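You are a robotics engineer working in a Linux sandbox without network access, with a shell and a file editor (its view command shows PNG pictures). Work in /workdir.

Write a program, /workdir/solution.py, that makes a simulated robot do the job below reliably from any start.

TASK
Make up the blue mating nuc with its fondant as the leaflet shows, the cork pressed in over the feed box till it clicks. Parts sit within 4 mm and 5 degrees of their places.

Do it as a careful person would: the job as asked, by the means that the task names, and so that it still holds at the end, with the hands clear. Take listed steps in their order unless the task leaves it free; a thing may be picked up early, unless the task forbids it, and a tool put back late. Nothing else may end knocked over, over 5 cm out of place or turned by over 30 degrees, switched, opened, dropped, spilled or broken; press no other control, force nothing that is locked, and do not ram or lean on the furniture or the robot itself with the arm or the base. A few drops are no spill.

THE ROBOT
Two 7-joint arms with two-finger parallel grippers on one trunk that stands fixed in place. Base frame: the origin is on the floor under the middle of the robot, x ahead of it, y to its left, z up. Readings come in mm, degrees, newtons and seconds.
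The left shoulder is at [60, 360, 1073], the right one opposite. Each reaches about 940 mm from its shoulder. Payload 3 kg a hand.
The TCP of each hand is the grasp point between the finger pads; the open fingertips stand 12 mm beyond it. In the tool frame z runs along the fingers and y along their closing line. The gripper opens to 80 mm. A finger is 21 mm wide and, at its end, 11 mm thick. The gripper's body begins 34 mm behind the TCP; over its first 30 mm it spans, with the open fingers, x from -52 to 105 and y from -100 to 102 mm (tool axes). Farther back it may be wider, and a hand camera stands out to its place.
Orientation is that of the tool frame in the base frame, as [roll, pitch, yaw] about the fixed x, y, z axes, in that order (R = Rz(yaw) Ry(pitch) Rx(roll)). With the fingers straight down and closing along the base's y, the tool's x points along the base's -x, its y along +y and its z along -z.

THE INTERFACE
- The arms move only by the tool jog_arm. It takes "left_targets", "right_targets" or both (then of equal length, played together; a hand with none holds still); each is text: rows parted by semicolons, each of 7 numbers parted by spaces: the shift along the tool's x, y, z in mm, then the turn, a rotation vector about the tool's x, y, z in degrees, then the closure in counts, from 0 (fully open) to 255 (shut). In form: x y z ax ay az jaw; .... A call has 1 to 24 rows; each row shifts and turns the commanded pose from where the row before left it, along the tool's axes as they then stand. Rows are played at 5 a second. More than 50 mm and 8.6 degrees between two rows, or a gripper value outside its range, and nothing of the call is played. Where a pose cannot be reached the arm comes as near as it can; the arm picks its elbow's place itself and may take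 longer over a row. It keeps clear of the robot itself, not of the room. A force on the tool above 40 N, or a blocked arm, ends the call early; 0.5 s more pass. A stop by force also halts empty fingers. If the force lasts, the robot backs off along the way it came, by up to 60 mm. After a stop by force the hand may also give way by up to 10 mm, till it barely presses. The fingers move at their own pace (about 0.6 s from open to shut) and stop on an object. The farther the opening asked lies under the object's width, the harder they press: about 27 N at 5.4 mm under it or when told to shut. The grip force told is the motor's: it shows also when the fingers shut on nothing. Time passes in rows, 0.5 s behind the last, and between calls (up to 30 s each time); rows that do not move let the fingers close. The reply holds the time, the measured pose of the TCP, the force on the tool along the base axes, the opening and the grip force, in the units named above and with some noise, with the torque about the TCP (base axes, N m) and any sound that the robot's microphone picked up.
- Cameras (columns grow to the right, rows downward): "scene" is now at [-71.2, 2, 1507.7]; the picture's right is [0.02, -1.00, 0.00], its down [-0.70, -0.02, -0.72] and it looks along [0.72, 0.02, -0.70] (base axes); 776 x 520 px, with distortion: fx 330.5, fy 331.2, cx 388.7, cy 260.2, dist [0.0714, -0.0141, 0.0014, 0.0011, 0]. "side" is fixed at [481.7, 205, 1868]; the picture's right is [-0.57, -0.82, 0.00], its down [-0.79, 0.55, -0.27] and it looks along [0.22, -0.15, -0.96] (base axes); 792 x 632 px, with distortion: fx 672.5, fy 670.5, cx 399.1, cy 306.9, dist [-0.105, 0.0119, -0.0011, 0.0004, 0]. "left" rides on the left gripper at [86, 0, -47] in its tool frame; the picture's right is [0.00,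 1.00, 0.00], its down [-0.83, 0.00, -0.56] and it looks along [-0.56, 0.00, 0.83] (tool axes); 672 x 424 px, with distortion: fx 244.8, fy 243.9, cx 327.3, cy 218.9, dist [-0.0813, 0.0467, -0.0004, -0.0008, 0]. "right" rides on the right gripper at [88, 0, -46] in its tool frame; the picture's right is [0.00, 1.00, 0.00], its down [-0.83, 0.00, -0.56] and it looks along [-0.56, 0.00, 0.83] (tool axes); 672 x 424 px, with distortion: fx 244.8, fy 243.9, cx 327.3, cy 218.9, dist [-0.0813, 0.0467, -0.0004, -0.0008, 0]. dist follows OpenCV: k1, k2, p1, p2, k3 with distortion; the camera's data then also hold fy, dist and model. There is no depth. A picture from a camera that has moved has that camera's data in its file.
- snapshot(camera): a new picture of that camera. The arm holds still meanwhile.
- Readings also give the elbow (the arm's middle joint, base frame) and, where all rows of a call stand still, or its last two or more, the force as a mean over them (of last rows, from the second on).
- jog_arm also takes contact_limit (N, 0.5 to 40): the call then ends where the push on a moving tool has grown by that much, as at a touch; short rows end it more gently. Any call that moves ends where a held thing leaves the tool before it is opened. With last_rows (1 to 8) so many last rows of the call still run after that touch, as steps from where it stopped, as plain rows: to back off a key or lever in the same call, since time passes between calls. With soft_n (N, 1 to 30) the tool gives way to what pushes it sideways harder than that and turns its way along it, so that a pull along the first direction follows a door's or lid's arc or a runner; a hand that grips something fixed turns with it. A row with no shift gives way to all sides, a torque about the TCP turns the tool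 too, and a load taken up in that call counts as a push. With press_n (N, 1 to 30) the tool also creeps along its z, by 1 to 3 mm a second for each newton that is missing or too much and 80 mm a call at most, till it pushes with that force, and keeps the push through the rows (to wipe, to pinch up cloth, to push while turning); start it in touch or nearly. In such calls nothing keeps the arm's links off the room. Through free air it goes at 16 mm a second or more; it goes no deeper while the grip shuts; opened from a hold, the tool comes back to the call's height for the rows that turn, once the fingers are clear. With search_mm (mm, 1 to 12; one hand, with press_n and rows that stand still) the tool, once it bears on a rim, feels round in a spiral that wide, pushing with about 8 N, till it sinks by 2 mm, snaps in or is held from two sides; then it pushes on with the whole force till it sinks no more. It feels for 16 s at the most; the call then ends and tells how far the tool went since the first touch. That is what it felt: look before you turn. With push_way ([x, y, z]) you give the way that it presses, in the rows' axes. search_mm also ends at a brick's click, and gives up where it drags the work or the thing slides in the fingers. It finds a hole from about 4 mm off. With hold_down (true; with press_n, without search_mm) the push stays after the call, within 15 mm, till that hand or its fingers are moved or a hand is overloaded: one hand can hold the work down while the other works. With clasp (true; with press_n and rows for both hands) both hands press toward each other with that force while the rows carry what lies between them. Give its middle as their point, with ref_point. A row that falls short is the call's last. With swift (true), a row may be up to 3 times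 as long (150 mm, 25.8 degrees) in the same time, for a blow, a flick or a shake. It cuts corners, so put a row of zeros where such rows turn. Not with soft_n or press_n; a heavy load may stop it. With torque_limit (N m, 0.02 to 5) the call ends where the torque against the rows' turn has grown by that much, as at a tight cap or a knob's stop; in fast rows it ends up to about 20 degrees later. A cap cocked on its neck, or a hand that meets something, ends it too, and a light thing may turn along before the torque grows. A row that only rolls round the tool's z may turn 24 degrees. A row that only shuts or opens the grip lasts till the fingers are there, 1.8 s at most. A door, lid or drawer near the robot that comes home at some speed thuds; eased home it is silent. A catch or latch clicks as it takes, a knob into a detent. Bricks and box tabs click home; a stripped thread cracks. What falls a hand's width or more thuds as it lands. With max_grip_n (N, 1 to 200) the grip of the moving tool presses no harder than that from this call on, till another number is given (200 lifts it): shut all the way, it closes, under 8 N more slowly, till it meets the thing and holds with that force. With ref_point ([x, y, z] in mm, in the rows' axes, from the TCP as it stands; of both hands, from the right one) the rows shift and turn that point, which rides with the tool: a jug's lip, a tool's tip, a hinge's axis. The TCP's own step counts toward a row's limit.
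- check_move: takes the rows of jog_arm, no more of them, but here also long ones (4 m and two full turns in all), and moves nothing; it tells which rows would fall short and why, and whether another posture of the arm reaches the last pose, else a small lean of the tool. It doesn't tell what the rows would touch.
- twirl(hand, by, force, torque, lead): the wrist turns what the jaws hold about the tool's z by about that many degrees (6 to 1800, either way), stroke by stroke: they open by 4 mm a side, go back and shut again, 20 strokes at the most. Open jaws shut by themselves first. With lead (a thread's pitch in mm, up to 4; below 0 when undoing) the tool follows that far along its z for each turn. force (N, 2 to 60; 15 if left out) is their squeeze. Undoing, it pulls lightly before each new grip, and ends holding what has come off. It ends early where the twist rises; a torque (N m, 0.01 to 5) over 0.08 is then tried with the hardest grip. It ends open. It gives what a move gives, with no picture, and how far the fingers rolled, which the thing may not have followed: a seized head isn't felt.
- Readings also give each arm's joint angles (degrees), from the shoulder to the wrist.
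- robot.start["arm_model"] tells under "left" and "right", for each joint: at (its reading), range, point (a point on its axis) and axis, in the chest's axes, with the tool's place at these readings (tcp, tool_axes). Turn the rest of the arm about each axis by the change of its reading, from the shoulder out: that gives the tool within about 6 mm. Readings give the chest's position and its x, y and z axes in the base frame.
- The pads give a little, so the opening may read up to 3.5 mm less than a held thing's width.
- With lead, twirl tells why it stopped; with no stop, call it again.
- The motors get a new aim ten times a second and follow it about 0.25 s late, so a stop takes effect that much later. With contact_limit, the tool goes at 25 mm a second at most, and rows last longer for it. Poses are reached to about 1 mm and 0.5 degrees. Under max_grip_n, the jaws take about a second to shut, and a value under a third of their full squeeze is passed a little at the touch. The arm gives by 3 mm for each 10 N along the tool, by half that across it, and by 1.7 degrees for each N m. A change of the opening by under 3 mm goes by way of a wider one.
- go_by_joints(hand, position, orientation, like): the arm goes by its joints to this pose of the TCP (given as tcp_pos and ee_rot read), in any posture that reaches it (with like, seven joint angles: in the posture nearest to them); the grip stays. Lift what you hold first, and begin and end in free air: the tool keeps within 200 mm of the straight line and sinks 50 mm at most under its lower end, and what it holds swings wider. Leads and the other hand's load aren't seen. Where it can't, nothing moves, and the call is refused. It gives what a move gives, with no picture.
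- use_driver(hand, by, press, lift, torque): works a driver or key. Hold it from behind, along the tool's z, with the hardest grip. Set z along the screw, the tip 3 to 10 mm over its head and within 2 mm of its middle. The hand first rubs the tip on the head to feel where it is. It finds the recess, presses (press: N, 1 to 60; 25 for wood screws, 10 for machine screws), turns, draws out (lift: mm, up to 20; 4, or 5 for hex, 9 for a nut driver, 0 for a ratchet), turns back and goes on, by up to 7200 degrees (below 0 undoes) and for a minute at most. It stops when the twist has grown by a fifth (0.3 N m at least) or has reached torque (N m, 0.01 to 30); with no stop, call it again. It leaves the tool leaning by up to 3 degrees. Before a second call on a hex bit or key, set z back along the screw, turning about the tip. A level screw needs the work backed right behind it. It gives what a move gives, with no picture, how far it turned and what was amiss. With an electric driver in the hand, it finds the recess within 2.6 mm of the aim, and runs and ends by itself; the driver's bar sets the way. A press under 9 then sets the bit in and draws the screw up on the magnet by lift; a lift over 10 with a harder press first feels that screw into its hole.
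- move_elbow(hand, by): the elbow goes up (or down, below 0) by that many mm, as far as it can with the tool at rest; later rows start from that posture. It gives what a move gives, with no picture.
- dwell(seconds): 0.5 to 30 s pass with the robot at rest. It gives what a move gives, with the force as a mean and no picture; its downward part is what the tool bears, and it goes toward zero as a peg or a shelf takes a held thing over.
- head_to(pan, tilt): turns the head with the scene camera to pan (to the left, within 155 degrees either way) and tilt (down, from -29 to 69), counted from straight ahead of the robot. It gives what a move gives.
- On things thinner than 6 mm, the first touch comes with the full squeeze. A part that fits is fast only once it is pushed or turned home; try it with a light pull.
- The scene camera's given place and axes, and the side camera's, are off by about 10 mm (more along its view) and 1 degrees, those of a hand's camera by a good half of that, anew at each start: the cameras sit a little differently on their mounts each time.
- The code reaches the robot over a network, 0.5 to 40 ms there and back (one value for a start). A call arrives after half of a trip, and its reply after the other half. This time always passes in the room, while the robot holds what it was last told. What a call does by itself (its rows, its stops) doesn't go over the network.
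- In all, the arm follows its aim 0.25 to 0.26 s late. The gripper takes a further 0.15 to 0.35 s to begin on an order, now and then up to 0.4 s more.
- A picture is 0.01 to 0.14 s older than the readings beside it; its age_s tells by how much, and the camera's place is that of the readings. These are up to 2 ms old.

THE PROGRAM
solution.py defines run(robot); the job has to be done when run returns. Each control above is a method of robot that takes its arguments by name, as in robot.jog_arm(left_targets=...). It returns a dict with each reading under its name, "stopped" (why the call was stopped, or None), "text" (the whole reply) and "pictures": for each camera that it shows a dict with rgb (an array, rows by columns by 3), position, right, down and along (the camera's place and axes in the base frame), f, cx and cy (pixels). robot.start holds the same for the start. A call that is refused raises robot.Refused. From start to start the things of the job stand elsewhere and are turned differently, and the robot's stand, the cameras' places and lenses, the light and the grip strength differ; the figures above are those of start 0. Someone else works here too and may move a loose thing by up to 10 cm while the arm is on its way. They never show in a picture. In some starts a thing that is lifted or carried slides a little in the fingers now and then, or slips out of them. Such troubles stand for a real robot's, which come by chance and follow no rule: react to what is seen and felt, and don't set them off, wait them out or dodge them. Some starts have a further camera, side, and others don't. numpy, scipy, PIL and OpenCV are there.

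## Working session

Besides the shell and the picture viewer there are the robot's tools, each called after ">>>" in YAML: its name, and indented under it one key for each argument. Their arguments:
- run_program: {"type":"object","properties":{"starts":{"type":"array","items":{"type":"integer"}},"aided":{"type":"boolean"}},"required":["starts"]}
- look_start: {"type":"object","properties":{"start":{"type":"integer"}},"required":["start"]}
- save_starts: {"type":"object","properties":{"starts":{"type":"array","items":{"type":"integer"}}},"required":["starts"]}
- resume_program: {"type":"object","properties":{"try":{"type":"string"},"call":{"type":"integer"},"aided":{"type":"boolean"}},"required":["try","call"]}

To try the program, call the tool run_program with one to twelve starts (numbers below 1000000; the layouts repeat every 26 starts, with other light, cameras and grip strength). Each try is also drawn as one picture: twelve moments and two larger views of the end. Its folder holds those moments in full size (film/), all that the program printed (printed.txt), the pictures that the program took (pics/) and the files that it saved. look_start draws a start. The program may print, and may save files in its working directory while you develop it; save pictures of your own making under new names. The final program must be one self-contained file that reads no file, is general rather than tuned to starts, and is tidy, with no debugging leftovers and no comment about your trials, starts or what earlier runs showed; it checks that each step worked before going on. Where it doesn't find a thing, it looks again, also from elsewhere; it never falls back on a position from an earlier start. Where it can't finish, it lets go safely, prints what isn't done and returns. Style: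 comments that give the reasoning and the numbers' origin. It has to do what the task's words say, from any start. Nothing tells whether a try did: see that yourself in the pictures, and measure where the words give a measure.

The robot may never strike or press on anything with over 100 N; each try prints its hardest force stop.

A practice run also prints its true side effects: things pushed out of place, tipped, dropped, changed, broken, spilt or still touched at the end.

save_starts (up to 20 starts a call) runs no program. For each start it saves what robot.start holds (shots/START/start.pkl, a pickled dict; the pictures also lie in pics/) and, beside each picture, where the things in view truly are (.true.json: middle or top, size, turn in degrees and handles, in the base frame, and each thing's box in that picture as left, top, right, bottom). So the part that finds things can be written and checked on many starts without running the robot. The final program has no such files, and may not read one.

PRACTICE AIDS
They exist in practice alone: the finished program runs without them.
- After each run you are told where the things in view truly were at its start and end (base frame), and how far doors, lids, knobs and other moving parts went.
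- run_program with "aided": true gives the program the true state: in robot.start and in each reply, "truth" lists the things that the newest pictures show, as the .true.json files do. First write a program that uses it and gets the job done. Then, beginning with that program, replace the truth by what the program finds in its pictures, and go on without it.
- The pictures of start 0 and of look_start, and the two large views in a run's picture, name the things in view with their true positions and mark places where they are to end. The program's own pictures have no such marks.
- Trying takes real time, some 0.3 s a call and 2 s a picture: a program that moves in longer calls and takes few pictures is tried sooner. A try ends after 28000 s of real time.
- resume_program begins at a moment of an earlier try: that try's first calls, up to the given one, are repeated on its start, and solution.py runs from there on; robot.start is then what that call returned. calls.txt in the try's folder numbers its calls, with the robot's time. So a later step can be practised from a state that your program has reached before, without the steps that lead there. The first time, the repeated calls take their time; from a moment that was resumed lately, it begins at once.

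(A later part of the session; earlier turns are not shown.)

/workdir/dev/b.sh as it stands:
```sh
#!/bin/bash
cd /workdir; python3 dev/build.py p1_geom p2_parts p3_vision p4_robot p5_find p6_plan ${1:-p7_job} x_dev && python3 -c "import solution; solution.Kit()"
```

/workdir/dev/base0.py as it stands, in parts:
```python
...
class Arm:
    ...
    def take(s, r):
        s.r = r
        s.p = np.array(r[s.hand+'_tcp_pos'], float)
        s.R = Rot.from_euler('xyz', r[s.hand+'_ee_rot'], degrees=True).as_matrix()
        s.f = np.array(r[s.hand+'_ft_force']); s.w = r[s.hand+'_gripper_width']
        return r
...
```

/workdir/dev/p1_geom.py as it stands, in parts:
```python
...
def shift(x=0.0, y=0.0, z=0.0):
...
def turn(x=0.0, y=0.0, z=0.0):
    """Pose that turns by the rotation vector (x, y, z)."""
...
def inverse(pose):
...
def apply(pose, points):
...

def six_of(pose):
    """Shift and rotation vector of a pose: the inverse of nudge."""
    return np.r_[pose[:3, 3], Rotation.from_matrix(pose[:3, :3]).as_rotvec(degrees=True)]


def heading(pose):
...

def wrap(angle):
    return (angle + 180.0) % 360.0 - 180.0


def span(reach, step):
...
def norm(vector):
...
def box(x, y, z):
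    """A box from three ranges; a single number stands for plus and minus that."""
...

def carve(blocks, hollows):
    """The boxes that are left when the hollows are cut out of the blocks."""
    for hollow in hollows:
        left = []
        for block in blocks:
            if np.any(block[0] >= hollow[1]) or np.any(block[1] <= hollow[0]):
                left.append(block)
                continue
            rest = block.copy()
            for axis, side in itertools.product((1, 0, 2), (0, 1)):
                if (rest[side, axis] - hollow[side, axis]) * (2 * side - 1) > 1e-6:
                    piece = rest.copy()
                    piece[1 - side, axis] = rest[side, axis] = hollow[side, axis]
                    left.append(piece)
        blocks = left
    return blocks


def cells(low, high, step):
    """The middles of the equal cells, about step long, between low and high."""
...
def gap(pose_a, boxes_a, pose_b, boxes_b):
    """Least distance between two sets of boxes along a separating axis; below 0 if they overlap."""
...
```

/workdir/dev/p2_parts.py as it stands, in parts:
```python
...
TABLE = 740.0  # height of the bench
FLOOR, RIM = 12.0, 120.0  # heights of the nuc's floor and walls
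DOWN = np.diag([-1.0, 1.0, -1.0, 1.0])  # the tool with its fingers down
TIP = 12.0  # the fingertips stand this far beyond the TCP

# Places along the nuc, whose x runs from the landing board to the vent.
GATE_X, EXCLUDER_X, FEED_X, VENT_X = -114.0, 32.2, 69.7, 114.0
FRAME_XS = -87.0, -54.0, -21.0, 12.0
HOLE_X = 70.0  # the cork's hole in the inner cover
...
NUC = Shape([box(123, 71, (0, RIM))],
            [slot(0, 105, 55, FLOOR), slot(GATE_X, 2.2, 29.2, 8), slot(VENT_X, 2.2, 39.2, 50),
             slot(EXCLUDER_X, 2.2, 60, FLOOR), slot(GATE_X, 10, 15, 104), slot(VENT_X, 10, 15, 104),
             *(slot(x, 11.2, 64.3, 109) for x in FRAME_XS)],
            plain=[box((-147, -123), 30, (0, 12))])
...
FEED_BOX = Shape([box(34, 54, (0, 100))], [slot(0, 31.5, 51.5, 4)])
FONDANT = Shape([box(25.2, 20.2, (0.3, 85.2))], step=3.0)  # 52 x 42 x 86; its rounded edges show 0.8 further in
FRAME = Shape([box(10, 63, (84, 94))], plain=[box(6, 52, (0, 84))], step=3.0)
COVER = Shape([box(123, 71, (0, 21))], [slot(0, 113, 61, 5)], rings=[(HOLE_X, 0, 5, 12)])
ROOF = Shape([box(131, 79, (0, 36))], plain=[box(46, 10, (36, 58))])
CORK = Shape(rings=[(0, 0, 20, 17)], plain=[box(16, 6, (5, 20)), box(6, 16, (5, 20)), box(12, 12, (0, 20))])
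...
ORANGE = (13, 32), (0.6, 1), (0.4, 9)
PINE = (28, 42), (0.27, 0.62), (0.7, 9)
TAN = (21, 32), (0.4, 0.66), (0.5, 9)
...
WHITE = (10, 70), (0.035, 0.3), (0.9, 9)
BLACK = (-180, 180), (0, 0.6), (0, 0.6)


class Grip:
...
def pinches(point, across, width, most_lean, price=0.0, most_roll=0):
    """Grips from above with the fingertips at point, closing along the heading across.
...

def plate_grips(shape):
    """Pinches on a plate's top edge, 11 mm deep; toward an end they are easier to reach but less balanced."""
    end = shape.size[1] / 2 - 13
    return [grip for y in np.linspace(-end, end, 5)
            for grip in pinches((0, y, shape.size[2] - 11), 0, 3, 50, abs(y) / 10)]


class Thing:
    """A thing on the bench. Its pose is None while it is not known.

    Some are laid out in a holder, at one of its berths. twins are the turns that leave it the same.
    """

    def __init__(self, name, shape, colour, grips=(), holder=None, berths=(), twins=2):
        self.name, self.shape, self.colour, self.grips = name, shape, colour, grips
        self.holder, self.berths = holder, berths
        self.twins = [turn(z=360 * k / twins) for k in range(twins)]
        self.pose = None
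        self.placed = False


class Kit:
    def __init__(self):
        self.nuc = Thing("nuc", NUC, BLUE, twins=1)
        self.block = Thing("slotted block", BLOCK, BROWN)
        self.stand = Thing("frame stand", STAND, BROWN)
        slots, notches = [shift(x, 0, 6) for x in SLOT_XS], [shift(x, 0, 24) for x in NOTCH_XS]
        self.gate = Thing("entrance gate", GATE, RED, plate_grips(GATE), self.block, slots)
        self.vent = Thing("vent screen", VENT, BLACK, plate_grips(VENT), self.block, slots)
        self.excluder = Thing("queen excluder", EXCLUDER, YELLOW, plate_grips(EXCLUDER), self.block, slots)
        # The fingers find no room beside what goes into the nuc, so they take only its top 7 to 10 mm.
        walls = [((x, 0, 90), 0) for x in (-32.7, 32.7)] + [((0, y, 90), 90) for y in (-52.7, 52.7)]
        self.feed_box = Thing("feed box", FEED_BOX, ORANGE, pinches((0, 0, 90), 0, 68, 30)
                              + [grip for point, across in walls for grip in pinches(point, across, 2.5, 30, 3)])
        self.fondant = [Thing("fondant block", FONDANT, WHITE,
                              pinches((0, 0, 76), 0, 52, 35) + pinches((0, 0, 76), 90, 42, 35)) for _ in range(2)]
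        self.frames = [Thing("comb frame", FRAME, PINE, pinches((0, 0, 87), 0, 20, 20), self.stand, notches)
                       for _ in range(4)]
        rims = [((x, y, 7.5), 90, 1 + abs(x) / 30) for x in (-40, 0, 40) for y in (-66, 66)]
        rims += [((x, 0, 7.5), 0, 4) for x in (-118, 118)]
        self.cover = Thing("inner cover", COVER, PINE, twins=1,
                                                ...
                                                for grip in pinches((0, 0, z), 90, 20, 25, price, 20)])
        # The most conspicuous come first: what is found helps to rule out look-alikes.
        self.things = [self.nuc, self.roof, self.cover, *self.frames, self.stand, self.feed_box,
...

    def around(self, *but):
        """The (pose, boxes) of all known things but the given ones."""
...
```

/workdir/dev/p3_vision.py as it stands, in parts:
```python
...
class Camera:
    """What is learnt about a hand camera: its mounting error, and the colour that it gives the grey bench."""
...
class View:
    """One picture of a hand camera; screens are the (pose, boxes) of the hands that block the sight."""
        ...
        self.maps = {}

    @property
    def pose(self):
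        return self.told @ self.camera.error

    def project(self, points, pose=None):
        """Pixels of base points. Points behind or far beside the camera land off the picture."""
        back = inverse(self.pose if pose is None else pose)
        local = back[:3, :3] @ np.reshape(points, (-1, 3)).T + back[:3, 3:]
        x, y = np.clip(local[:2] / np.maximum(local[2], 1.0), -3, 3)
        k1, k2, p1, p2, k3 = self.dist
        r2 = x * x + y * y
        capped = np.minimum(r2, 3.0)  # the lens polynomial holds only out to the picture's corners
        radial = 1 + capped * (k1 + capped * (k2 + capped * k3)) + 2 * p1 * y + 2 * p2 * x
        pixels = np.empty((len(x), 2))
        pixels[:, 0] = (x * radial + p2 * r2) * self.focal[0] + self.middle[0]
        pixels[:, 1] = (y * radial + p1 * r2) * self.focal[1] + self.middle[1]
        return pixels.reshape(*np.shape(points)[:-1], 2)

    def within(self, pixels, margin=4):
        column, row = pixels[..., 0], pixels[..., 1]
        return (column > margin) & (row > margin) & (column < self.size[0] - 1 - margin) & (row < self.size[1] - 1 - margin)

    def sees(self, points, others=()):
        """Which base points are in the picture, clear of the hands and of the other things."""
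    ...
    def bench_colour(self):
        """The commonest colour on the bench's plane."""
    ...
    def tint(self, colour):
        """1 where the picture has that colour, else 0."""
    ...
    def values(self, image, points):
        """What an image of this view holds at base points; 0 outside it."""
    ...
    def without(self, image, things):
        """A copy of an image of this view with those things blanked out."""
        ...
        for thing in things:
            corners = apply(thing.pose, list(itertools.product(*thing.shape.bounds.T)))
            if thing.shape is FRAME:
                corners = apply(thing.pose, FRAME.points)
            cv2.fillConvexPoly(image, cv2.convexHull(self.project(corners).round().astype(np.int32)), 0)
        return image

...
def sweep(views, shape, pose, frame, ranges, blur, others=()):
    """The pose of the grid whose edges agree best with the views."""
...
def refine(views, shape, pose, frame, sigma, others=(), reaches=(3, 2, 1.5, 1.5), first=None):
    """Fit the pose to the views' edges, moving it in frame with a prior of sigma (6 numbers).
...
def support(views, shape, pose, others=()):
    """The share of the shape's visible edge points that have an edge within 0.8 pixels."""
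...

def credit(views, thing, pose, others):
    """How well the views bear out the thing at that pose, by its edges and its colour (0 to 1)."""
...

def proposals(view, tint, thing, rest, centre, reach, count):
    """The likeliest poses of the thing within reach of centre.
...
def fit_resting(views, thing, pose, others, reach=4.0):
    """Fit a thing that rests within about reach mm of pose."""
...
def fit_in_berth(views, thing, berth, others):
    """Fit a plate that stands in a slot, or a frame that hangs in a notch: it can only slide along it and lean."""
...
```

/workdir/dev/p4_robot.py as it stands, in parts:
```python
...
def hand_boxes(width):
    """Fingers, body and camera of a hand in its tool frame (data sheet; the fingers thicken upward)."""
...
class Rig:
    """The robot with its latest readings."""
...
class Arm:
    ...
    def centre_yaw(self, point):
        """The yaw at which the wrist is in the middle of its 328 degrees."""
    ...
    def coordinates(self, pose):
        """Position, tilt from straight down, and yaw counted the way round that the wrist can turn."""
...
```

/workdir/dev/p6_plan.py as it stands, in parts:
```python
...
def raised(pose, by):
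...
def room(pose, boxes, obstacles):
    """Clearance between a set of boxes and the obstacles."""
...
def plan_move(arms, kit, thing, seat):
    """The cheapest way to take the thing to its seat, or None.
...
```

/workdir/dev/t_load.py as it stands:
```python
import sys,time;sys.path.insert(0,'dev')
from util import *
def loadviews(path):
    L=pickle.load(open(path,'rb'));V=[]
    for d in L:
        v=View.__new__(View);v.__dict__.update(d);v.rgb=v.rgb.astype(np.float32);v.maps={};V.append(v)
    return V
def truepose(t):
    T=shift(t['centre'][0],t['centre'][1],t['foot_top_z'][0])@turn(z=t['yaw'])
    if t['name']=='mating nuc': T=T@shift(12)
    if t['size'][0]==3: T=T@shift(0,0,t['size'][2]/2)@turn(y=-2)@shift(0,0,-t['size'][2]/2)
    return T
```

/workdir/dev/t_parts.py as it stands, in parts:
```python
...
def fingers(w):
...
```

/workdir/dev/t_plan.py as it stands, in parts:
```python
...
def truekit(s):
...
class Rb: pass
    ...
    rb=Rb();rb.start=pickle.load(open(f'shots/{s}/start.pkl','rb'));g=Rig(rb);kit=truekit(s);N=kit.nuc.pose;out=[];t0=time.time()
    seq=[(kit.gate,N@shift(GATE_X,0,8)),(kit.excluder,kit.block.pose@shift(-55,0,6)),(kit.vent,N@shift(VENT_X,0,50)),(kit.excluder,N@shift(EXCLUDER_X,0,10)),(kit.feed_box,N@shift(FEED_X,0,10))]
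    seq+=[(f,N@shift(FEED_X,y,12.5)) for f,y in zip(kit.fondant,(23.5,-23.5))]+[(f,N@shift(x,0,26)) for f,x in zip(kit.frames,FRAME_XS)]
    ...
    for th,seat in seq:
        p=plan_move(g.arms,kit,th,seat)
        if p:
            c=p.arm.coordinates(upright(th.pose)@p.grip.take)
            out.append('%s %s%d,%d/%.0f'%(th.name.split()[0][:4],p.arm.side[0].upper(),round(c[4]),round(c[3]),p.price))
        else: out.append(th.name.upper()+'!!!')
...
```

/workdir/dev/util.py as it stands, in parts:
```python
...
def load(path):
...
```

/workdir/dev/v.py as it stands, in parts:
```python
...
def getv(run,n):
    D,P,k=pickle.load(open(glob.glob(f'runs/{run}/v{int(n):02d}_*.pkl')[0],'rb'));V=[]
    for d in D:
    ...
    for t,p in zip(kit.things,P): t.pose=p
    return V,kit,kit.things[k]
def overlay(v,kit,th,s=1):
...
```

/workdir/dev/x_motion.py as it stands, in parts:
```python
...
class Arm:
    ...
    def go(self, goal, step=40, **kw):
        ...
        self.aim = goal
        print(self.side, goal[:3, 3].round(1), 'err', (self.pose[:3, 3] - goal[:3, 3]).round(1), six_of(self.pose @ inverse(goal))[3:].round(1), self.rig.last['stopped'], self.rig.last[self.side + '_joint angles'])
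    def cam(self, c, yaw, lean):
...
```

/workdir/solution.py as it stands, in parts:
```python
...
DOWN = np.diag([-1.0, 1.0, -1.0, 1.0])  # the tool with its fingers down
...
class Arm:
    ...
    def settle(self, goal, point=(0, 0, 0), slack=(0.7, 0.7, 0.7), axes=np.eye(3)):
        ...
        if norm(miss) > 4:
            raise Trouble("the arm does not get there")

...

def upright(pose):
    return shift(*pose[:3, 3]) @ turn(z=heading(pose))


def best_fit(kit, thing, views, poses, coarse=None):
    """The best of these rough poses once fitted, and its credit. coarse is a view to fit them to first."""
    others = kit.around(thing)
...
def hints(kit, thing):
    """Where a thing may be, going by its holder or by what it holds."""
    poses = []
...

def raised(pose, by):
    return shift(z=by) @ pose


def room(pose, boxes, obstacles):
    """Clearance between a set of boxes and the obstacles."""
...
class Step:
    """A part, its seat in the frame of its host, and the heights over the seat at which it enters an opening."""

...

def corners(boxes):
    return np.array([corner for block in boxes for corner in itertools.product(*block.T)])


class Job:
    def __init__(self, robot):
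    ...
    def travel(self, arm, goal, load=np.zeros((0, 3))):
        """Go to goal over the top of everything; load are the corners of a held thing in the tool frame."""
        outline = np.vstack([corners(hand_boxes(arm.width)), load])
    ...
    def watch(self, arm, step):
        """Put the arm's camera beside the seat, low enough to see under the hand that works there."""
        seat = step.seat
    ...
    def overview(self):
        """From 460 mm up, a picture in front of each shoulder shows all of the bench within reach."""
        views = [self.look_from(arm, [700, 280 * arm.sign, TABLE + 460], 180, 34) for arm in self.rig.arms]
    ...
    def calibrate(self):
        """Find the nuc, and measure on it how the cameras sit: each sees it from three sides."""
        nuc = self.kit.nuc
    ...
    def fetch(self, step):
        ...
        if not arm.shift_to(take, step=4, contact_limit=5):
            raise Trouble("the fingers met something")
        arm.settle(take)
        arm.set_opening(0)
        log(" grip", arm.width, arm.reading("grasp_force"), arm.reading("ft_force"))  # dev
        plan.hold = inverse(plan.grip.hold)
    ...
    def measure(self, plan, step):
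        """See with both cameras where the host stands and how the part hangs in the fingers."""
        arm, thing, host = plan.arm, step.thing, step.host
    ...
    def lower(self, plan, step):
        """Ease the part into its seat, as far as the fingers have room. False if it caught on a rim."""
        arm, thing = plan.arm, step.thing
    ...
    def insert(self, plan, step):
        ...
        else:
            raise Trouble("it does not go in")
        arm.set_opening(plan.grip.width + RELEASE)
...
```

```bash
cd /workdir && export OMP_NUM_THREADS=1 && python3 - <<'E'
p='dev/p2_parts.py'; s=open(p).read()
a=s.index("def plate_grips"); b=s.index("class Thing")
s=s[:a]+'''def plate_grips(shape):
    """Pinches on a plate's top edge; toward an end they are easier to reach but less balanced."""
    end = shape.size[1] / 2 - 13
    return [grip for y in np.linspace(-end, end, 5)
            for grip in pinches((0, y, shape.size[2] - DEPTH), 0, 3, 50, abs(y) / 10)]


'''+s[b:]
s=s.replace("TIP = 12.0  # the fingertips stand this far beyond the TCP\n","TIP = 12.0  # the fingertips stand this far beyond the TCP\nDEPTH = 20.0  # the fingers take this much of a part: the whole length of their pads\n")
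a=s.index("        # The fingers find no room"); b=s.index("        # The most conspicuous")
s=s[:a]+'''        level = FEED_BOX.size[2] - DEPTH
        walls = [((x, 0, level), 0) for x in (-32.7, 32.7)] + [((0, y, level), 90) for y in (-52.7, 52.7)]
        self.feed_box = Thing("feed box", FEED_BOX, ORANGE, pinches((0, 0, level), 0, 68, 30)
                              + [grip for point, across in walls for grip in pinches(point, across, 2.5, 30, 3)])
        point = 0, 0, 86 - DEPTH
        self.fondant = [Thing("fondant block", FONDANT, WHITE,
                              pinches(point, 0, 52, 35) + pinches(point, 90, 42, 35)) for _ in range(2)]
        self.frames = [Thing("comb frame", FRAME, PINE, pinches((0, 0, 80), 0, 20, 20), self.stand, notches)
                       for _ in range(4)]
        rims = [((x, y, z), 90, abs(x) / 30 + z - 6) for x in (-80, -40, 0, 40, 80) for y in (-66, 66) for z in (7, 10, 13)]
        rims += [((x, 0, z), 0, z - 2) for x in (-118, 118) for z in (7, 10, 13)]
        self.cover = Thing("inner cover", COVER, PINE, twins=1,
                           grips=[grip for point, across, price in rims for grip in pinches(point, across, 10, 30, price, 30)])
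        self.cork = Thing("cork", CORK, TAN, twins=12,
                          grips=[grip for across in range(0, 180, 15) for grip in pinches((0, 0, 7), across, 34, 40)])
        self.roof = Thing("roof", ROOF, WHITE, [grip for z in (38, 41, 44, 47, 50) for x in (-25, 0, 25)
                                                for grip in pinches((x, 0, z), 90, 20, 30, z - 38 + abs(x) / 8, 35)])
'''+s[b:]
open(p,'w').write(s)
p='dev/t_plan.py'; s=open(p).read()
s=s.replace("out.append('%s %s%d,%d/%.0f'%(th.name.split()[0][:4],p.arm.side[0].upper(),round(c[4]),round(c[3]),p.price))","out.append('%s %s%d,%d/%.0f'%(th.name.split()[0][:4],p.arm.side[0].upper(),round(c[4]),round(c[3]),p.price)+(str(apply(p.grip.take,[0,0,TIP]).round().astype(int)) if th in (kit.cover,kit.roof) else ''))")
s=s.replace("        p=plan_move(g.arms,kit,th,seat)\n","        if os.environ.get('LAST') and th not in (kit.cover,kit.roof): th.pose=seat; continue\n        p=plan_move(g.arms,kit,th,seat)\n")
open(p,'w').write(s)
E
(LAST=1 python3 dev/t_plan.py $(seq 0 12) > tmp/o1 & LAST=1 python3 dev/t_plan.py $(seq 13 25) > tmp/o2; wait); cat tmp/o1 tmp/o2
```

```text
0 6s inne R0,0/3[ 0 66  7] roof L0,5/8[ 0  0 41]
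1 5s inne R0,-5/5[  0 -66   7] roof L-5,5/8[ 0  0 41]
2 3s inne R0,0/2[  0 -66   7] roof L0,0/2[ 0  0 38]
3 3s inne R0,0/4[-40  66   7] roof L0,0/3[ 0  0 38]
4 5s inne R0,10/17[40 66  7] roof L5,5/10[ 0  0 41]
5 4s inne R0,0/2[  0 -66   7] roof L0,0/8[-25   0  38]
6 9s inne R0,0/3[ 0 66  7] roof L0,25/22[ 0  0 50]
7 3s inne R0,0/2[  0 -66   7] roof L0,5/7[ 0  0 41]
8 3s inne R0,0/6[-118    0    7] roof L-15,0/10[ 0  0 41]
9 3s inne R0,0/2[  0 -66   7] roof L0,0/4[ 0  0 38]
10 3s inne R0,0/2[  0 -66   7] roof L0,0/4[ 0  0 38]
11 3s inne R0,0/6[-118    0    7] roof L0,0/3[ 0  0 38]
12 6s inne R0,0/4[ 40 -66   7] roof L0,5/8[ 0  0 41]
13 3s inne R0,0/2[  0 -66   7] roof L0,0/5[ 0  0 38]
14 3s inne R0,0/2[  0 -66   7] roof L0,0/4[ 0  0 38]
15 4s inne R0,0/2[  0 -66   7] roof L0,0/3[ 0  0 38]
16 6s inne R0,0/2[  0 -66   7] roof L0,0/4[ 0  0 38]
17 5s inne R0,0/2[  0 -66   7] roof L0,0/1[ 0  0 38]
18 3s inne R0,0/2[  0 -66   7] roof L0,0/5[ 0  0 38]
19 4s inne R0,0/2[  0 -66   7] roof L0,0/4[ 0  0 38]
20 5s inne R0,0/2[  0 -66   7] roof L0,0/4[ 0  0 38]
21 4s inne R0,0/2[  0 -66   7] roof L0,0/4[ 0  0 38]
22 3s inne R0,0/8[80 66  7] ROOF!!!
23 6s inne R0,0/3[ 0 66  7] roof L-5,5/7[ 0  0 41]
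24 7s INNER COVER!!! roof L0,5/9[ 0  0 41]
25 3s inne R0,0/2[  0 -66   7] roof L0,0/0[ 0  0 38]
```

```bash
cd /workdir && export OMP_NUM_THREADS=1 && cat > tmp/z.py <<'E'
import sys
sys.argv=sys.argv[:1]
exec(open('dev/t_plan.py').read().split("if __name__")[0])
def stretch(arm,pose):
    f=pose[:3,3]-207*pose[:3,2]-arm.shoulder; al=f@pose[:3,2]
    return np.hypot(al,np.sqrt(f@f-al**2)-88)
for s,name in ((6,'roof'),(22,'roof'),(24,'cover'),(4,'cover'),(4,'roof')):
    rb=Rb();rb.start=pickle.load(open(f'shots/{s}/start.pkl','rb'));g=Rig(rb);kit=truekit(s);th=getattr(kit,name)
    print(s,name,six_of(th.pose)[[0,1,5]],'nuc',six_of(kit.nuc.pose)[[0,1,5]],'stand',six_of(kit.stand.pose)[[0,1,5]],'block',six_of(kit.block.pose)[[0,1,5]],'cork',kit.cork.pose[:2,3])
    R=[]
    oth=kit.around(th,*kit.frames,*kit.fondant,kit.feed_box,kit.gate,kit.vent,kit.excluder)
    for arm in g.arms:
      for gr in th.grips:
        t=th.pose@gr.take;st=max(stretch(arm,t),stretch(arm,raised(t,155)))
        if st<730 and abs(wrap(heading(t@DOWN)-arm.centre_yaw(t[:3,3])))<155:
            hb=hand_boxes(gr.width+12)
            c=room(t,hb,oth);o=gap(t,hb,th.pose,th.shape.boxes)
            R.append((min(c,o)<1.5,round(stretch(arm,t)),round(st),arm.side,arm.coordinates(t)[3:].round(),apply(gr.take,[0,0,TIP]).round(),round(c,1),round(o,1)))
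    R.sort(key=lambda r:r[:3])
    for r in R[:4]+[r for r in R if r[0]][:2]: print('   ',r)
E
python3 tmp/z.py; python3 - <<'E'
import cv2,numpy as np
ims=[cv2.imread(f'/workdir/shots/{s}/pics/000_scene.png')[60:330,130:650] for s in (6,22,24,4)]
cv2.imwrite('/workdir/tmp/a.png',np.vstack([np.hstack(ims[:2]),np.hstack(ims[2:])]))
E
```

```text
6 roof [889. 169.  81.] nuc [631.79 -71.   -91.  ] stand [632. 235. -81.] block [807.1  -90.85 -87.  ] cork [ 623. -491.]
    (False, 688, 688, 'left', array([  25.,   -5., -100.]), array([25.,  0., 50.]), 37.8, 1.8)
    (False, 688, 688, 'left', array([ 25.,  -0., -99.]), array([25.,  0., 50.]), 38.6, 2.6)
    (False, 688, 688, 'left', array([-25.,   0.,  81.]), array([25.,  0., 50.]), 38.6, 2.6)
    (False, 688, 688, 'left', array([-25.,   5.,  80.]), array([25.,  0., 50.]), 37.8, 1.8)
    (True, 670, 670, 'left', array([  35.,   -4., -101.]), array([25.,  0., 47.]), 24.2, -5.2)
    (True, 670, 670, 'left', array([ 35.,  -0., -99.]), array([25.,  0., 47.]), 26.2, -4.5)
22 roof [949. 472. 107.] nuc [637.54 149.09 -97.  ] stand [675. 446. -88.] block [806.87 103.15 -94.  ] cork [ 609. -240.]
    (False, 729, 729, 'left', array([ 25.,  -5., -74.]), array([25.,  0., 50.]), 37.8, 1.8)
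    (False, 729, 729, 'left', array([-25.,   5., 106.]), array([25.,  0., 50.]), 37.8, 1.8)
    (True, 710, 710, 'left', array([ 35.,  -9., -76.]), array([25.,  0., 50.]), 25.0, -3.0)
    (True, 710, 710, 'left', array([-35.,   9., 104.]), array([25.,  0., 50.]), 25.0, -3.0)
    (True, 710, 710, 'left', array([ 35.,  -9., -76.]), array([25.,  0., 50.]), 25.0, -3.0)
    (True, 710, 710, 'left', array([-35.,   9., 104.]), array([25.,  0., 50.]), 25.0, -3.0)
24 cover [ 840. -176.   71.] nuc [624.79 140.   -91.  ] stand [647. 433. -79.] block [797.9   87.15 -93.  ] cork [ 670. -226.]
    (False, 558, 558, 'right', array([-15., -24.,  74.]), array([-80.,  66.,  13.]), 3.0, 4.1)
    (False, 560, 560, 'right', array([-20., -10.,  73.]), array([-80.,  66.,  13.]), 2.9, 3.6)
    (False, 561, 561, 'right', array([-15., -20.,  74.]), array([-80.,  66.,  13.]), 3.8, 4.1)
    (False, 565, 565, 'right', array([-15., -15.,  73.]), array([-80.,  66.,  13.]), 4.7, 4.1)
    (True, 539, 539, 'right', array([  31.,   27., -101.]), array([-80.,  66.,  13.]), -15.6, 1.9)
    (True, 539, 539, 'right', array([-31., -27.,  79.]), array([-80.,  66.,  13.]), -15.6, 1.9)
4 cover [ 902. -148.   92.] nuc [636.63  92.02 -87.  ] stand [643. 394. -82.] block [819.23  96.16 -83.  ] cork [ 752. -308.]
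    (False, 629, 629, 'right', array([ 30.,  -0., -88.]), array([-80.,  66.,  13.]), 1.8, 2.7)
    (False, 629, 629, 'right', array([-30.,   0.,  92.]), array([-80.,  66.,  13.]), 1.8, 2.7)
    (False, 636, 636, 'right', array([ 25.,   9., -86.]), array([-80.,  66.,  13.]), 2.0, 3.1)
    (False, 636, 636, 'right', array([-25.,  -9.,  94.]), array([-80.,  66.,  13.]), 2.0, 3.1)
    (True, 628, 628, 'right', array([ 30.,   5., -87.]), array([-80.,  66.,  13.]), -0.2, 2.7)
    (True, 628, 628, 'right', array([ 30.,   9., -85.]), array([-80.,  66.,  13.]), -2.5, 2.7)
4 roof [875. 364. -97.] nuc [636.63  92.02 -87.  ] stand [643. 394. -82.] block [819.23  96.16 -83.  ] cork [ 752. -308.]
    (False, 651, 651, 'left', array([-25.,  -5.,  84.]), array([25., -0., 50.]), 8.5, 1.8)
    (False, 651, 651, 'left', array([ 25.,   5., -96.]), array([25., -0., 50.]), 8.5, 1.8)
    (False, 652, 652, 'left', array([-25.,  -0.,  83.]), array([25.,  0., 50.]), 9.5, 2.6)
    (False, 652, 652, 'left', array([ 25.,  -0., -97.]), array([25.,  0., 50.]), 9.5, 2.6)
    (True, 633, 633, 'left', array([-35.,  -9.,  86.]), array([25.,  0., 50.]), 2.5, -3.0)
    (True, 633, 633, 'left', array([-35.,  -4.,  85.]), array([25., -0., 50.]), 1.1, -2.2)
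```

View /workdir/tmp/a.png

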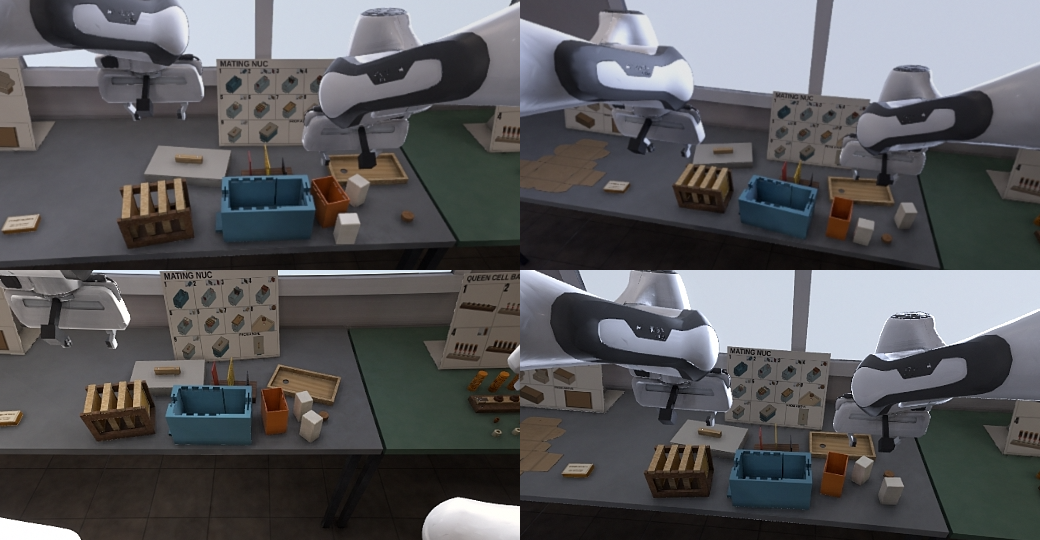

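```bash
cd /workdir && cp -r dev tmp/dev_v1 && python3 - <<'E'
p='dev/p1_geom.py'; s=open(p).read()
s=s.replace('''def six_of(pose):''','''def raised(pose, by):
    return shift(z=by) @ pose


def six_of(pose):''')
s=s.replace('''def wrap(angle):''','''def upright(pose):
    return shift(*pose[:3, 3]) @ turn(z=heading(pose))


def wrap(angle):''')
s=s.replace('''def carve(blocks''','''def corners(boxes):
    return np.array([corner for block in boxes for corner in itertools.product(*block.T)])


def carve(blocks''')
open(p,'w').write(s)

p='dev/p2_parts.py'; s=open(p).read()
a=s.index("        rims = [((x, y, z)"); b=s.index("        # The most conspicuous")
s=s[:a]+'''        rims = [((x, y, 7), 90, abs(x) / 30) for x in span(80, 40) for y in (-66, 66)]
        rims += [((x, 0, 7), 0, 4) for x in (-118, 118)]
        self.cover = Thing("inner cover", COVER, PINE, twins=1,
                           grips=[grip for point, across, price in rims for grip in pinches(point, across, 10, 25, price, 5)])
        self.cork = Thing("cork", CORK, TAN, twins=12,
                          grips=[grip for across in range(0, 180, 15) for grip in pinches((0, 0, 7), across, 34, 40)])
        self.roof = Thing("roof", ROOF, WHITE, [grip for z in (38, 41, 44) for x in span(25, 25)
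                                                for grip in pinches((x, 0, z), 90, 20, 25, (z - 38) / 2 + abs(x) / 8, 10)])
'''+s[b:]
a=s.index("class Thing"); b=s.index("class Kit")
s=s[:a]+'''class Thing:
    """A thing on the bench. Its pose is None while it is not known; base is the thing that it stands in.

    Some are laid out in a holder, at one of its berths. twins are the turns that leave it the same.
    """

    def __init__(self, name, shape, colour, grips=(), holder=None, berths=(), twins=2):
        self.name, self.shape, self.colour, self.grips = name, shape, colour, grips
        self.holder, self.berths = holder, berths
        self.twins = np.array([turn(z=360 * k / twins) for k in range(twins)])
        self.pose = self.base = None

    @property
    def placed(self):
        return self.base not in (None, self.holder)

    def rides_on(self, other):
        return self.base is not None and (self.base is other or self.base.rides_on(other))

    def nearest_twin(self, pose, like):
        return max(pose @ self.twins, key=lambda twin: np.trace(twin[:3, :3].T @ like[:3, :3]))


'''+s[b:]
a=s.index("    def around(")
s=s[:a]+'''    @property
    def known(self):
        return [thing for thing in self.things if thing.pose is not None]

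    def around(self, *but):
        """The (pose, boxes) of all known things but the given ones."""
        return [(thing.pose, thing.shape.boxes) for thing in self.known if thing not in but]

    def relocate(self, thing, pose):
        """Give a thing a new pose; what stands in it goes along."""
        if thing.pose is not None:
            pose = thing.nearest_twin(pose, thing.pose)
            for rider in self.known:
                if rider.rides_on(thing):
                    rider.pose = pose @ inverse(thing.pose) @ rider.pose
        thing.pose = pose

    @property
    def cruise(self):
        """A height that clears everything, even with a load that has slid in the fingers."""
        tops = [apply(thing.pose, corners([thing.shape.bounds]))[:, 2].max() for thing in self.known]
        return max([TABLE + RIM, *tops]) + 35
'''
open(p,'w').write(s)

p='dev/p3_vision.py'; s=open(p).read()
s=s.replace("list(itertools.product(*thing.shape.bounds.T)))\n            if thing.shape is FRAME:\n                corners = apply(thing.pose, FRAME.points)\n            cv2.fillConvexPoly(image, cv2.convexHull(self.project(corners).round().astype(np.int32)), 0)",
 "FRAME.points if thing.shape is FRAME else corners([thing.shape.bounds]))\n            cv2.fillConvexPoly(image, cv2.convexHull(self.project(hull).round().astype(np.int32)), 0)")
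s=s.replace("            corners = apply(thing.pose, FRAME","            hull = apply(thing.pose, FRAME")
a=s.index("def credit("); b=s.index("def proposals")
s=s[:a]+'''def tints(views, thing, pose, others):
    """For each point of the thing's core that is in sight, whether it has the thing's colour."""
    core = apply(pose, thing.shape.core)
    return np.concatenate([view.values(view.tint(thing.colour), core)[view.sees(core, others)] for view in views])


def credit(views, thing, pose, others):
    """How well the views bear out the thing at that pose, by its edges and its colour (0 to 1)."""
    shown = tints(views, thing, pose, others)
    # With under a sixth of it in sight a thing counts as less and less seen.
    colour = shown.sum() / max(len(shown), len(thing.shape.core) / 6)
    return min(1.0, colour / 0.8) * support(views, thing.shape, pose, others)


'''+s[b:]
open(p,'w').write(s)
E
cat > dev/p4_robot.py <<'E'
# ---------------------------------------------------------------------------
# The arms
# ---------------------------------------------------------------------------
# The hand camera in the tool frame, from the robot's data sheet.
CAMERA = shift(87, 0, -47) @ turn(y=-34.25) @ turn(z=90)


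class Trouble(Exception):
    """A step did not go as planned."""


def tool(point, yaw, lean=0.0):
    """Tool pose with the fingers down, then tipped toward the camera's side. At yaw 0 the camera is nearest the robot."""
    return shift(*point) @ turn(z=yaw) @ DOWN @ turn(y=lean)


def camera_at(eye, yaw, lean):
    """Tool pose that puts the camera at eye. It looks straight down at a lean of 34 degrees."""
    pose = tool([0, 0, 0], yaw, lean)
    return shift(*(eye - apply(pose, CAMERA[:3, 3]))) @ pose


def hand_boxes(width):
    """Fingers, body and camera of a hand in its tool frame (data sheet; the fingers thicken upward)."""
    half = width / 2
    finger = [box(10.5, (half, half + 11), (-6, TIP)), box(11, (half, half + 19), (-20, -6)),
              box(11, (half, half + 27), (-34, -20))]
    body = [box(25, 102, (-46, -34)), box(33, 102, (-100, -46)), box((-53, 0), 17, (-90, -45)),
            box((72, 105), 18, (-70, -34)), box((0, 95), 15, (-110, -60)), box(55, 55, (-210, -100))]
    return np.array(finger + [np.sort(b * [1, -1, 1], 0) for b in finger] + body)


HAND = corners(hand_boxes(80))


class Rig:
    """The robot with its latest readings."""

    def __init__(self, robot):
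        self.robot, self.last = robot, robot.start
        self.left, self.right = Arm(self, "left", 1), Arm(self, "right", -1)
        self.left.other, self.right.other = self.right, self.left
        self.arms = self.left, self.right
        self.clicks = 0

    def jog(self, **arguments):
        """Play rows; False if they were stopped."""
        self.last = self.robot.jog_arm(**arguments)
        self.clicks += "click" in str(self.last.get("heard"))
        heard(self.last)  # dev
        return not self.last["stopped"]


class Arm:
    def __init__(self, rig, side, sign):
        self.rig, self.side, self.sign = rig, side, sign
        self.shoulder = np.array([60.0, 360.0 * sign, 1073.0])
        self.camera = Camera()
        self.aim = self.pose  # rows count from the commanded pose, so it is tracked here
        self.opening = 80.0  # as commanded; 0 squeezes

    def reading(self, name):
        return self.rig.last[f"{self.side}_{name}"]

    @property
    def pose(self):
        pose = shift(*self.reading("tcp_pos"))
        pose[:3, :3] = Rotation.from_euler("xyz", self.reading("ee_rot"), degrees=True).as_matrix()
        return pose

    @property
    def width(self):
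        return self.reading("gripper_width")

    @property
    def holding(self):
        """Shut on nothing the fingers read 0, on the thinnest part 1.4."""
        return self.opening == 0 and self.width > 0.7

    def wrist(self, poses):
        """The yaw at which the wrist is in the middle of its 328 degrees, and how far the poses are turned from it."""
        away = poses[..., :3, 3] - self.shoulder
        centre = np.degrees(np.arctan2(away[..., 1], away[..., 0])) - 45 * self.sign
        yaw = np.degrees(np.arctan2(-poses[..., 1, 0] - poses[..., 0, 1], poses[..., 1, 1] - poses[..., 0, 0]))
        return centre, wrap(yaw - centre)

    def strain(self, poses):
        """0 for a pose within easy reach, a few points near the arm's limits, infinite beyond them.

        The last joint's axis is met 207 behind the TCP, the wrist lies 88 beside that
        point, and the straight arm spans 719 from shoulder to wrist (arm_model).
        """
        ahead = poses[..., :3, 2]
        flange = poses[..., :3, 3] - 207 * ahead - self.shoulder
        along = (flange * ahead).sum(-1)
        stretch = np.hypot(along, np.sqrt((flange ** 2).sum(-1) - along ** 2) - 88)
        roll = np.abs(self.wrist(poses)[1])
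        beyond = (stretch > 712) | (roll > 155) | (ahead[..., 2] > -0.45)
        return np.where(beyond, np.inf, np.maximum(0, stretch - 680) / 6 + np.maximum(0, roll - 120) / 12)

    def coordinates(self, pose):
        """Position, tilt from straight down, and yaw counted the way round that the wrist can turn."""
        yaw = sum(self.wrist(pose))
        # The tilt turns along with the yaw, which keeps a held thing upright all the way.
        return np.r_[pose[:3, 3], six_of(turn(z=-yaw) @ pose @ DOWN)[3:5], yaw]

    def path(self, goals, step):
        """Poses from the present aim through the goals, within the limits of a row (50 mm, 8.6 degrees)."""
        poses = [self.aim]
        for goal in goals:
            a, b = self.coordinates(poses[-1]), self.coordinates(goal)
            count = int(np.ceil(max(norm((b - a)[:3]) / step, norm((b - a)[3:]) / 8) - 1e-6))
            poses += [shift(*v[:3]) @ turn(z=v[5]) @ turn(*v[3:5]) @ DOWN for v in np.linspace(a, b, count + 1)[1:]]
        return poses

    def go(self, *goals, step=45.0, rest=1, **options):
        """Move through the goals and stand still for rest rows. False if the move was stopped."""
        poses = self.path(goals, step)
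        poses += poses[-1:] * rest
        jaw = round(255 * (1 - self.opening / 80))
        rows = [" ".join(f"{v:.3f}" for v in six_of(inverse(a) @ b)) + f" {jaw}" for a, b in zip(poses, poses[1:])]
        through = all(self.rig.jog(**{f"{self.side}_targets": ";".join(rows[first:first + 24])}, **options)
                      for first in range(0, len(rows), 24))
        if not through:  # dev
            log("  STOP", self.side, self.rig.last["stopped"].split(";")[0][11:70], self.pose[:3, 3], "goal", poses[-1][:3, 3], self.reading("ft_force"))  # dev
        # A stop, like a push by force, leaves the commanded pose about where the tool is.
        self.aim = poses[-1] if through and "press_n" not in options else self.pose
        return through

    def shift_to(self, goal, point=(0, 0, 0), **options):
        """Move by what the readings say is left till a point of the tool is where goal puts it.

        The arm wanders up to 3 mm from its aim, but slowly, so over a short way this is exact to its 1 mm steps.
        """
        aim = shift(*(apply(self.aim, point) + apply(goal, point) - apply(self.pose, point)))
        aim[:3, :3] = goal[:3, :3]
        return self.go(aim @ shift(*-np.array(point, float)), **options)

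    def settle(self, goal, point=(0, 0, 0), slack=(0.7, 0.7, 0.7), axes=np.eye(3)):
        """Correct till that point is within slack along the axes, or as near as a few tries get."""
        for _ in range(6):
            miss = (apply(goal, point) - apply(self.pose, point)) @ axes
            if np.all(np.abs(miss) <= slack):
                break
            self.shift_to(goal, point, rest=2)
        if _ > 2:  # dev
            log("  settle", _, miss, six_of(self.pose @ inverse(goal))[3:])  # dev
        if norm(miss) > 4:
            raise Trouble("the arm does not get there")

    def set_opening(self, opening):
        self.opening = opening
        self.go(rest=2)

    def snapshot(self):
        picture = self.rig.robot.snapshot(camera=self.side)["pictures"][self.side]
        # Of its own hand the camera sees only the fingers and the front of the body.
        screens = [(self.pose, hand_boxes(self.width)[:7]), (self.other.pose, hand_boxes(self.other.width))]
        view = View(picture, self.camera, screens)
        # The TCP's reading places the camera more truly than the picture's own data do.
        view.told[:3, 3] = self.pose[:3, 3] + view.told[:3, :3] @ CAMERA[:3, :3].T @ CAMERA[:3, 3]
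        return view
E
cat > dev/p5_find.py <<'E'
# ---------------------------------------------------------------------------
# Finding the things
# ---------------------------------------------------------------------------
BENCH = (760.0, 0.0), (260.0, 720.0)  # middle and half size of the part of the bench that the arms reach
SEEN = 0.5  # the credit from which a thing counts as seen; true fits get 0.65 to 1


def best_fit(kit, thing, views, poses, coarse=None):
    """The best of these rough poses once fitted, and its credit. coarse is a view to fit them to first."""
    riders = [rider for rider in kit.known if rider.rides_on(thing)]
    strangers = kit.around(thing, thing.holder, *riders, *(held for held in kit.things if held.holder is thing))

    def clashes(pose, slack):
        return any(gap(pose, thing.shape.boxes, *other) < -slack for other in strangers)

    best = None, 0.0
    for pose in poses:
        # Two things cannot be in one place, give or take the error of a rough and of a fitted pose.
        if not clashes(pose, 8):
            others = kit.around(thing, *riders)
            others += [(pose @ inverse(thing.pose) @ rider.pose, rider.shape.boxes) for rider in riders]
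            if coarse:
                pose = fit_resting([coarse], thing, pose, others)
            pose = fit_resting(views, thing, pose, others)
            worth = credit(views, thing, pose, others)
            if worth > best[1] and not clashes(pose, 3):
                best = pose, worth
    return best


def hints(kit, thing):
    """Where a thing may be, going by its holder or by what it holds."""
    if thing.holder and thing.holder.pose is not None:
        return [thing.holder.pose @ berth for berth in thing.berths]
    for held in kit.known:
        if held.holder is thing and not held.placed:
            return [upright(held.pose) @ inverse(berth) for berth in held.berths]
    return []


def find(kit, thing, views, last):
    """Look for a thing in the views: where it was last, where others suggest, then all over the bench."""
    best = None, 0.0
    for poses in ([] if last is None else [upright(last)], hints(kit, thing)):
        best = max(best, best_fit(kit, thing, views, poses), key=lambda fit: fit[1])
        if best[1] > SEEN + 0.1:
            return best
    alike = [other for other in kit.known if other.colour == thing.colour and other is not thing]
    rest = shift(z=TABLE + (thing.berths[0][2, 3] if thing.berths else 0))
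    for view in views:
        poses = proposals(view, view.without(view.tint(thing.colour), alike), thing, rest, *BENCH, 7)
        best = max(best, best_fit(kit, thing, views, poses, view), key=lambda fit: fit[1])
        if best[1] > 0.85:
            break
    return best


def berth_of(thing):
    """The berth in which the thing stands, or None."""
    if thing.holder and thing.holder.pose is not None and thing.pose is not None:
        for berth in thing.holder.pose @ np.array(thing.berths):
            if np.all(np.abs(apply(inverse(berth), thing.pose[:3, 3])) < [10, 25, 5]):
                return berth
    return None


def in_place(kit, thing, views):
    """Fit a thing afresh where it is believed to be; False if the views do not show it there."""
    others = kit.around(thing)
    if thing.base is kit.block:
        # A plate shows little from above, but the block tells where its slot is.
        if not in_place(kit, kit.block, views):
            return False
        pose = fit_in_berth(views, thing, berth_of(thing), kit.around(thing))
    else:
        pose = fit_resting(views, thing, thing.pose, others)
    worth = credit(views, thing, pose, others)
    log("  see", thing.name, six_of(inverse(thing.pose) @ pose)[[0, 1, 5]], round(worth, 2))  # dev
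    if worth < SEEN - 0.1:
        return False
    kit.relocate(thing, pose)
    return True


def gone(kit, thing, view):
    """Whether the view shows a good part of the thing's place, and something else there."""
    shown = tints([view], thing, thing.pose, kit.around(thing))
    return len(shown) > len(thing.shape.core) / 2 and shown.mean() < 0.4


def pose_near_seat(kit, thing, seat, views):
    """Where a part has come to rest that was let go over its seat, and the credit of that pose."""
    others, fits = kit.around(thing), []
    for rise in (0, 6, 11, 17, 25):
        level = raised(seat, rise)
        first = sweep(views, thing.shape, level, level, {0: span(9, 1.5), 1: span(9, 1.5)}, 1.2, others)
        # On its seat it cannot tilt; caught on a rim it may.
        sigma = [2, 2, 2.5, 3, 3, 2] if rise else [2, 2, 0.3, 0.3, 0.3, 2]
        pose = refine(views, thing.shape, first, first @ shift(z=thing.shape.size[2]), sigma, others)
        fits.append((pose, credit(views, thing, pose, others)))
    log("  fits", np.array([100 * fit[1] for fit in fits]).astype(int))  # dev
    # The other fits have more freedom, so they must do clearly better.
    return max(fits, key=lambda fit: fit[1] + 0.15 * (fit is fits[0]))
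E
cat > dev/p6_plan.py <<'E'
# ---------------------------------------------------------------------------
# Choosing a hand and a grip
# ---------------------------------------------------------------------------
BENCH_TOP = (np.eye(4), np.array([box((500, 1200), 1000, (0, TABLE))]))
RELEASE = 7.0  # how far the fingers open to let go


def room(pose, boxes, obstacles):
    """Clearance between a set of boxes and the obstacles."""
    return min([gap(pose, boxes, *obstacle) for obstacle in obstacles if norm(obstacle[0][:2, 3] - pose[:2, 3]) < 380],
               default=np.inf)


def headroom(pose, boxes, obstacles, margin=1.5):
    """How far the boxes have to be raised to keep that margin from the obstacles."""
    rise = 0.0
    while (short := margin - room(raised(pose, rise), boxes, obstacles)) > 0.05:
        rise += max(short, 0.7)
    return max(rise, TABLE + margin - apply(pose, corners(boxes))[:, 2].min())


class Plan:
    """Which arm takes a thing by which grip, how far its fingers open for it, and which way round it is put down.

    hold is the thing's pose in the tool frame.
    """

    def __init__(self, arm, grip, twin, opening, price):
        self.arm, self.grip, self.twin, self.opening, self.price = arm, grip, twin, opening, price
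        self.hold = inverse(grip.hold)


class Planner:
    """Plans moves of one thing from one pose. shunned are the grips that have already failed."""

    def __init__(self, arms, kit, thing, start, shunned=()):
        self.arms, self.thing, self.start, self.others = arms, thing, start, kit.around(thing)
        self.grips = [grip for grip in thing.grips if grip not in shunned]
        self.holds = np.array([grip.hold for grip in self.grips])
        takes = start @ np.array([grip.take for grip in self.grips])
        self.cruise = kit.cruise
        self.prices = np.array([grip.price for grip in self.grips]) + [self.strain(arm, takes, start) for arm in arms]
        self.rooms = {}

    def strain(self, arm, tools, pose):
        """The strain both down there and with the thing lifted to cruising height."""
        lift = self.cruise - apply(pose, corners([self.thing.shape.bounds]))[:, 2].min()
        return np.maximum(arm.strain(tools), arm.strain(raised(tools, lift)))

    def access(self, grip):
        """The clearance of the open hand as it takes the thing, and the opening that gives the most."""
        if grip not in self.rooms:
            take, options = self.start @ grip.take, [(0, 0)]
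            for margin in (8, 6, 4):
                opening = min(80, grip.width + 2 * margin)
                hand = hand_boxes(opening)
                if min(gap(take, hand, *BENCH_TOP), gap(take, hand, self.start, self.thing.shape.boxes)) > 0.9:
                    options.append((min(room(take, hand, self.others), margin + 1), opening))
                    if options[-1][0] > margin - 1 or options[-1][0] < -4:
                        break
            self.rooms[grip] = max(options)
        return self.rooms[grip]

    def to(self, seat):
        """The cheapest plan that takes the thing to that seat, or None.

        The price adds up strain on the arm, tight clearance, and the fall left when the fingers cannot follow it down.
        """
        puts = seat @ self.thing.twins[:, None] @ self.holds
        prices = self.prices[:, None] + [self.strain(arm, puts, seat) for arm in self.arms]
        best = None
        for a, t, g in zip(*np.unravel_index(np.argsort(prices, axis=None), prices.shape)):
            if prices[a, t, g] >= (best.price if best else np.inf):
                break
            grip = self.grips[g]
            clear, opening = self.access(grip)
            price = prices[a, t, g] + (9 - clear) / 2
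            if clear > 2.5 and not (best and price >= best.price):
                price += headroom(puts[t, g], hand_boxes(grip.width + RELEASE), self.others) / 4
                if not best or price < best.price:
                    best = Plan(self.arms[a], grip, self.thing.twins[t], opening, price)
        return best


def free_places(kit, thing, views, rest):
    """Poses on bare bench with 25 mm of room round them, the nearest to the thing first."""
    others, outline = kit.around(thing), [thing.shape.bounds]
    spots = [np.array(spot) for spot in itertools.product(range(600, 860, 50), range(-600, 601, 50))]
    for spot in sorted(spots, key=lambda spot: norm(spot - thing.pose[:2, 3])):
        for yaw in range(0, 360, 45):
            pose = shift(*spot, TABLE) @ turn(z=yaw) @ rest
            low, high = (extreme(apply(pose, corners(outline)), 0) for extreme in (np.min, np.max))
            floor = np.array(list(itertools.product(*(cells(low[k] - 25, high[k] + 25, 12) for k in (0, 1)), [TABLE])))
            # What the kit's own things hide from the cameras is known to be bare; the rest must look it.
            bare = np.concatenate([view.values(view.tint(GREY), floor)[view.sees(floor, kit.around())] for view in views])
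            if room(pose, np.array(outline), others) > 25 and len(bare) > len(floor) / 4 and bare.mean() > 0.93:
                yield pose
E
cat > dev/p7_job.py <<'E'
# ---------------------------------------------------------------------------
# The job
# ---------------------------------------------------------------------------
class Step:
    """A part, its seat in the frame of its host, and the heights over the seat at which it enters an opening."""

    def __init__(self, thing, host, local, mouths):
        self.thing, self.host, self.local, self.mouths = thing, host, local, mouths

    @property
    def seat(self):
        return self.host.pose @ self.local


class Job:
    def __init__(self, robot):
        self.rig, self.kit = Rig(robot), Kit()
        self.survey = []  # the latest pictures of the whole bench
        self.fresh = False  # whether nothing has been moved since they were taken
        self.shunned = set()  # grips that have failed

    # -- Moving about --------------------------------------------------------
    def travel(self, arm, goal, load=np.zeros((0, 3)), make_way=True):
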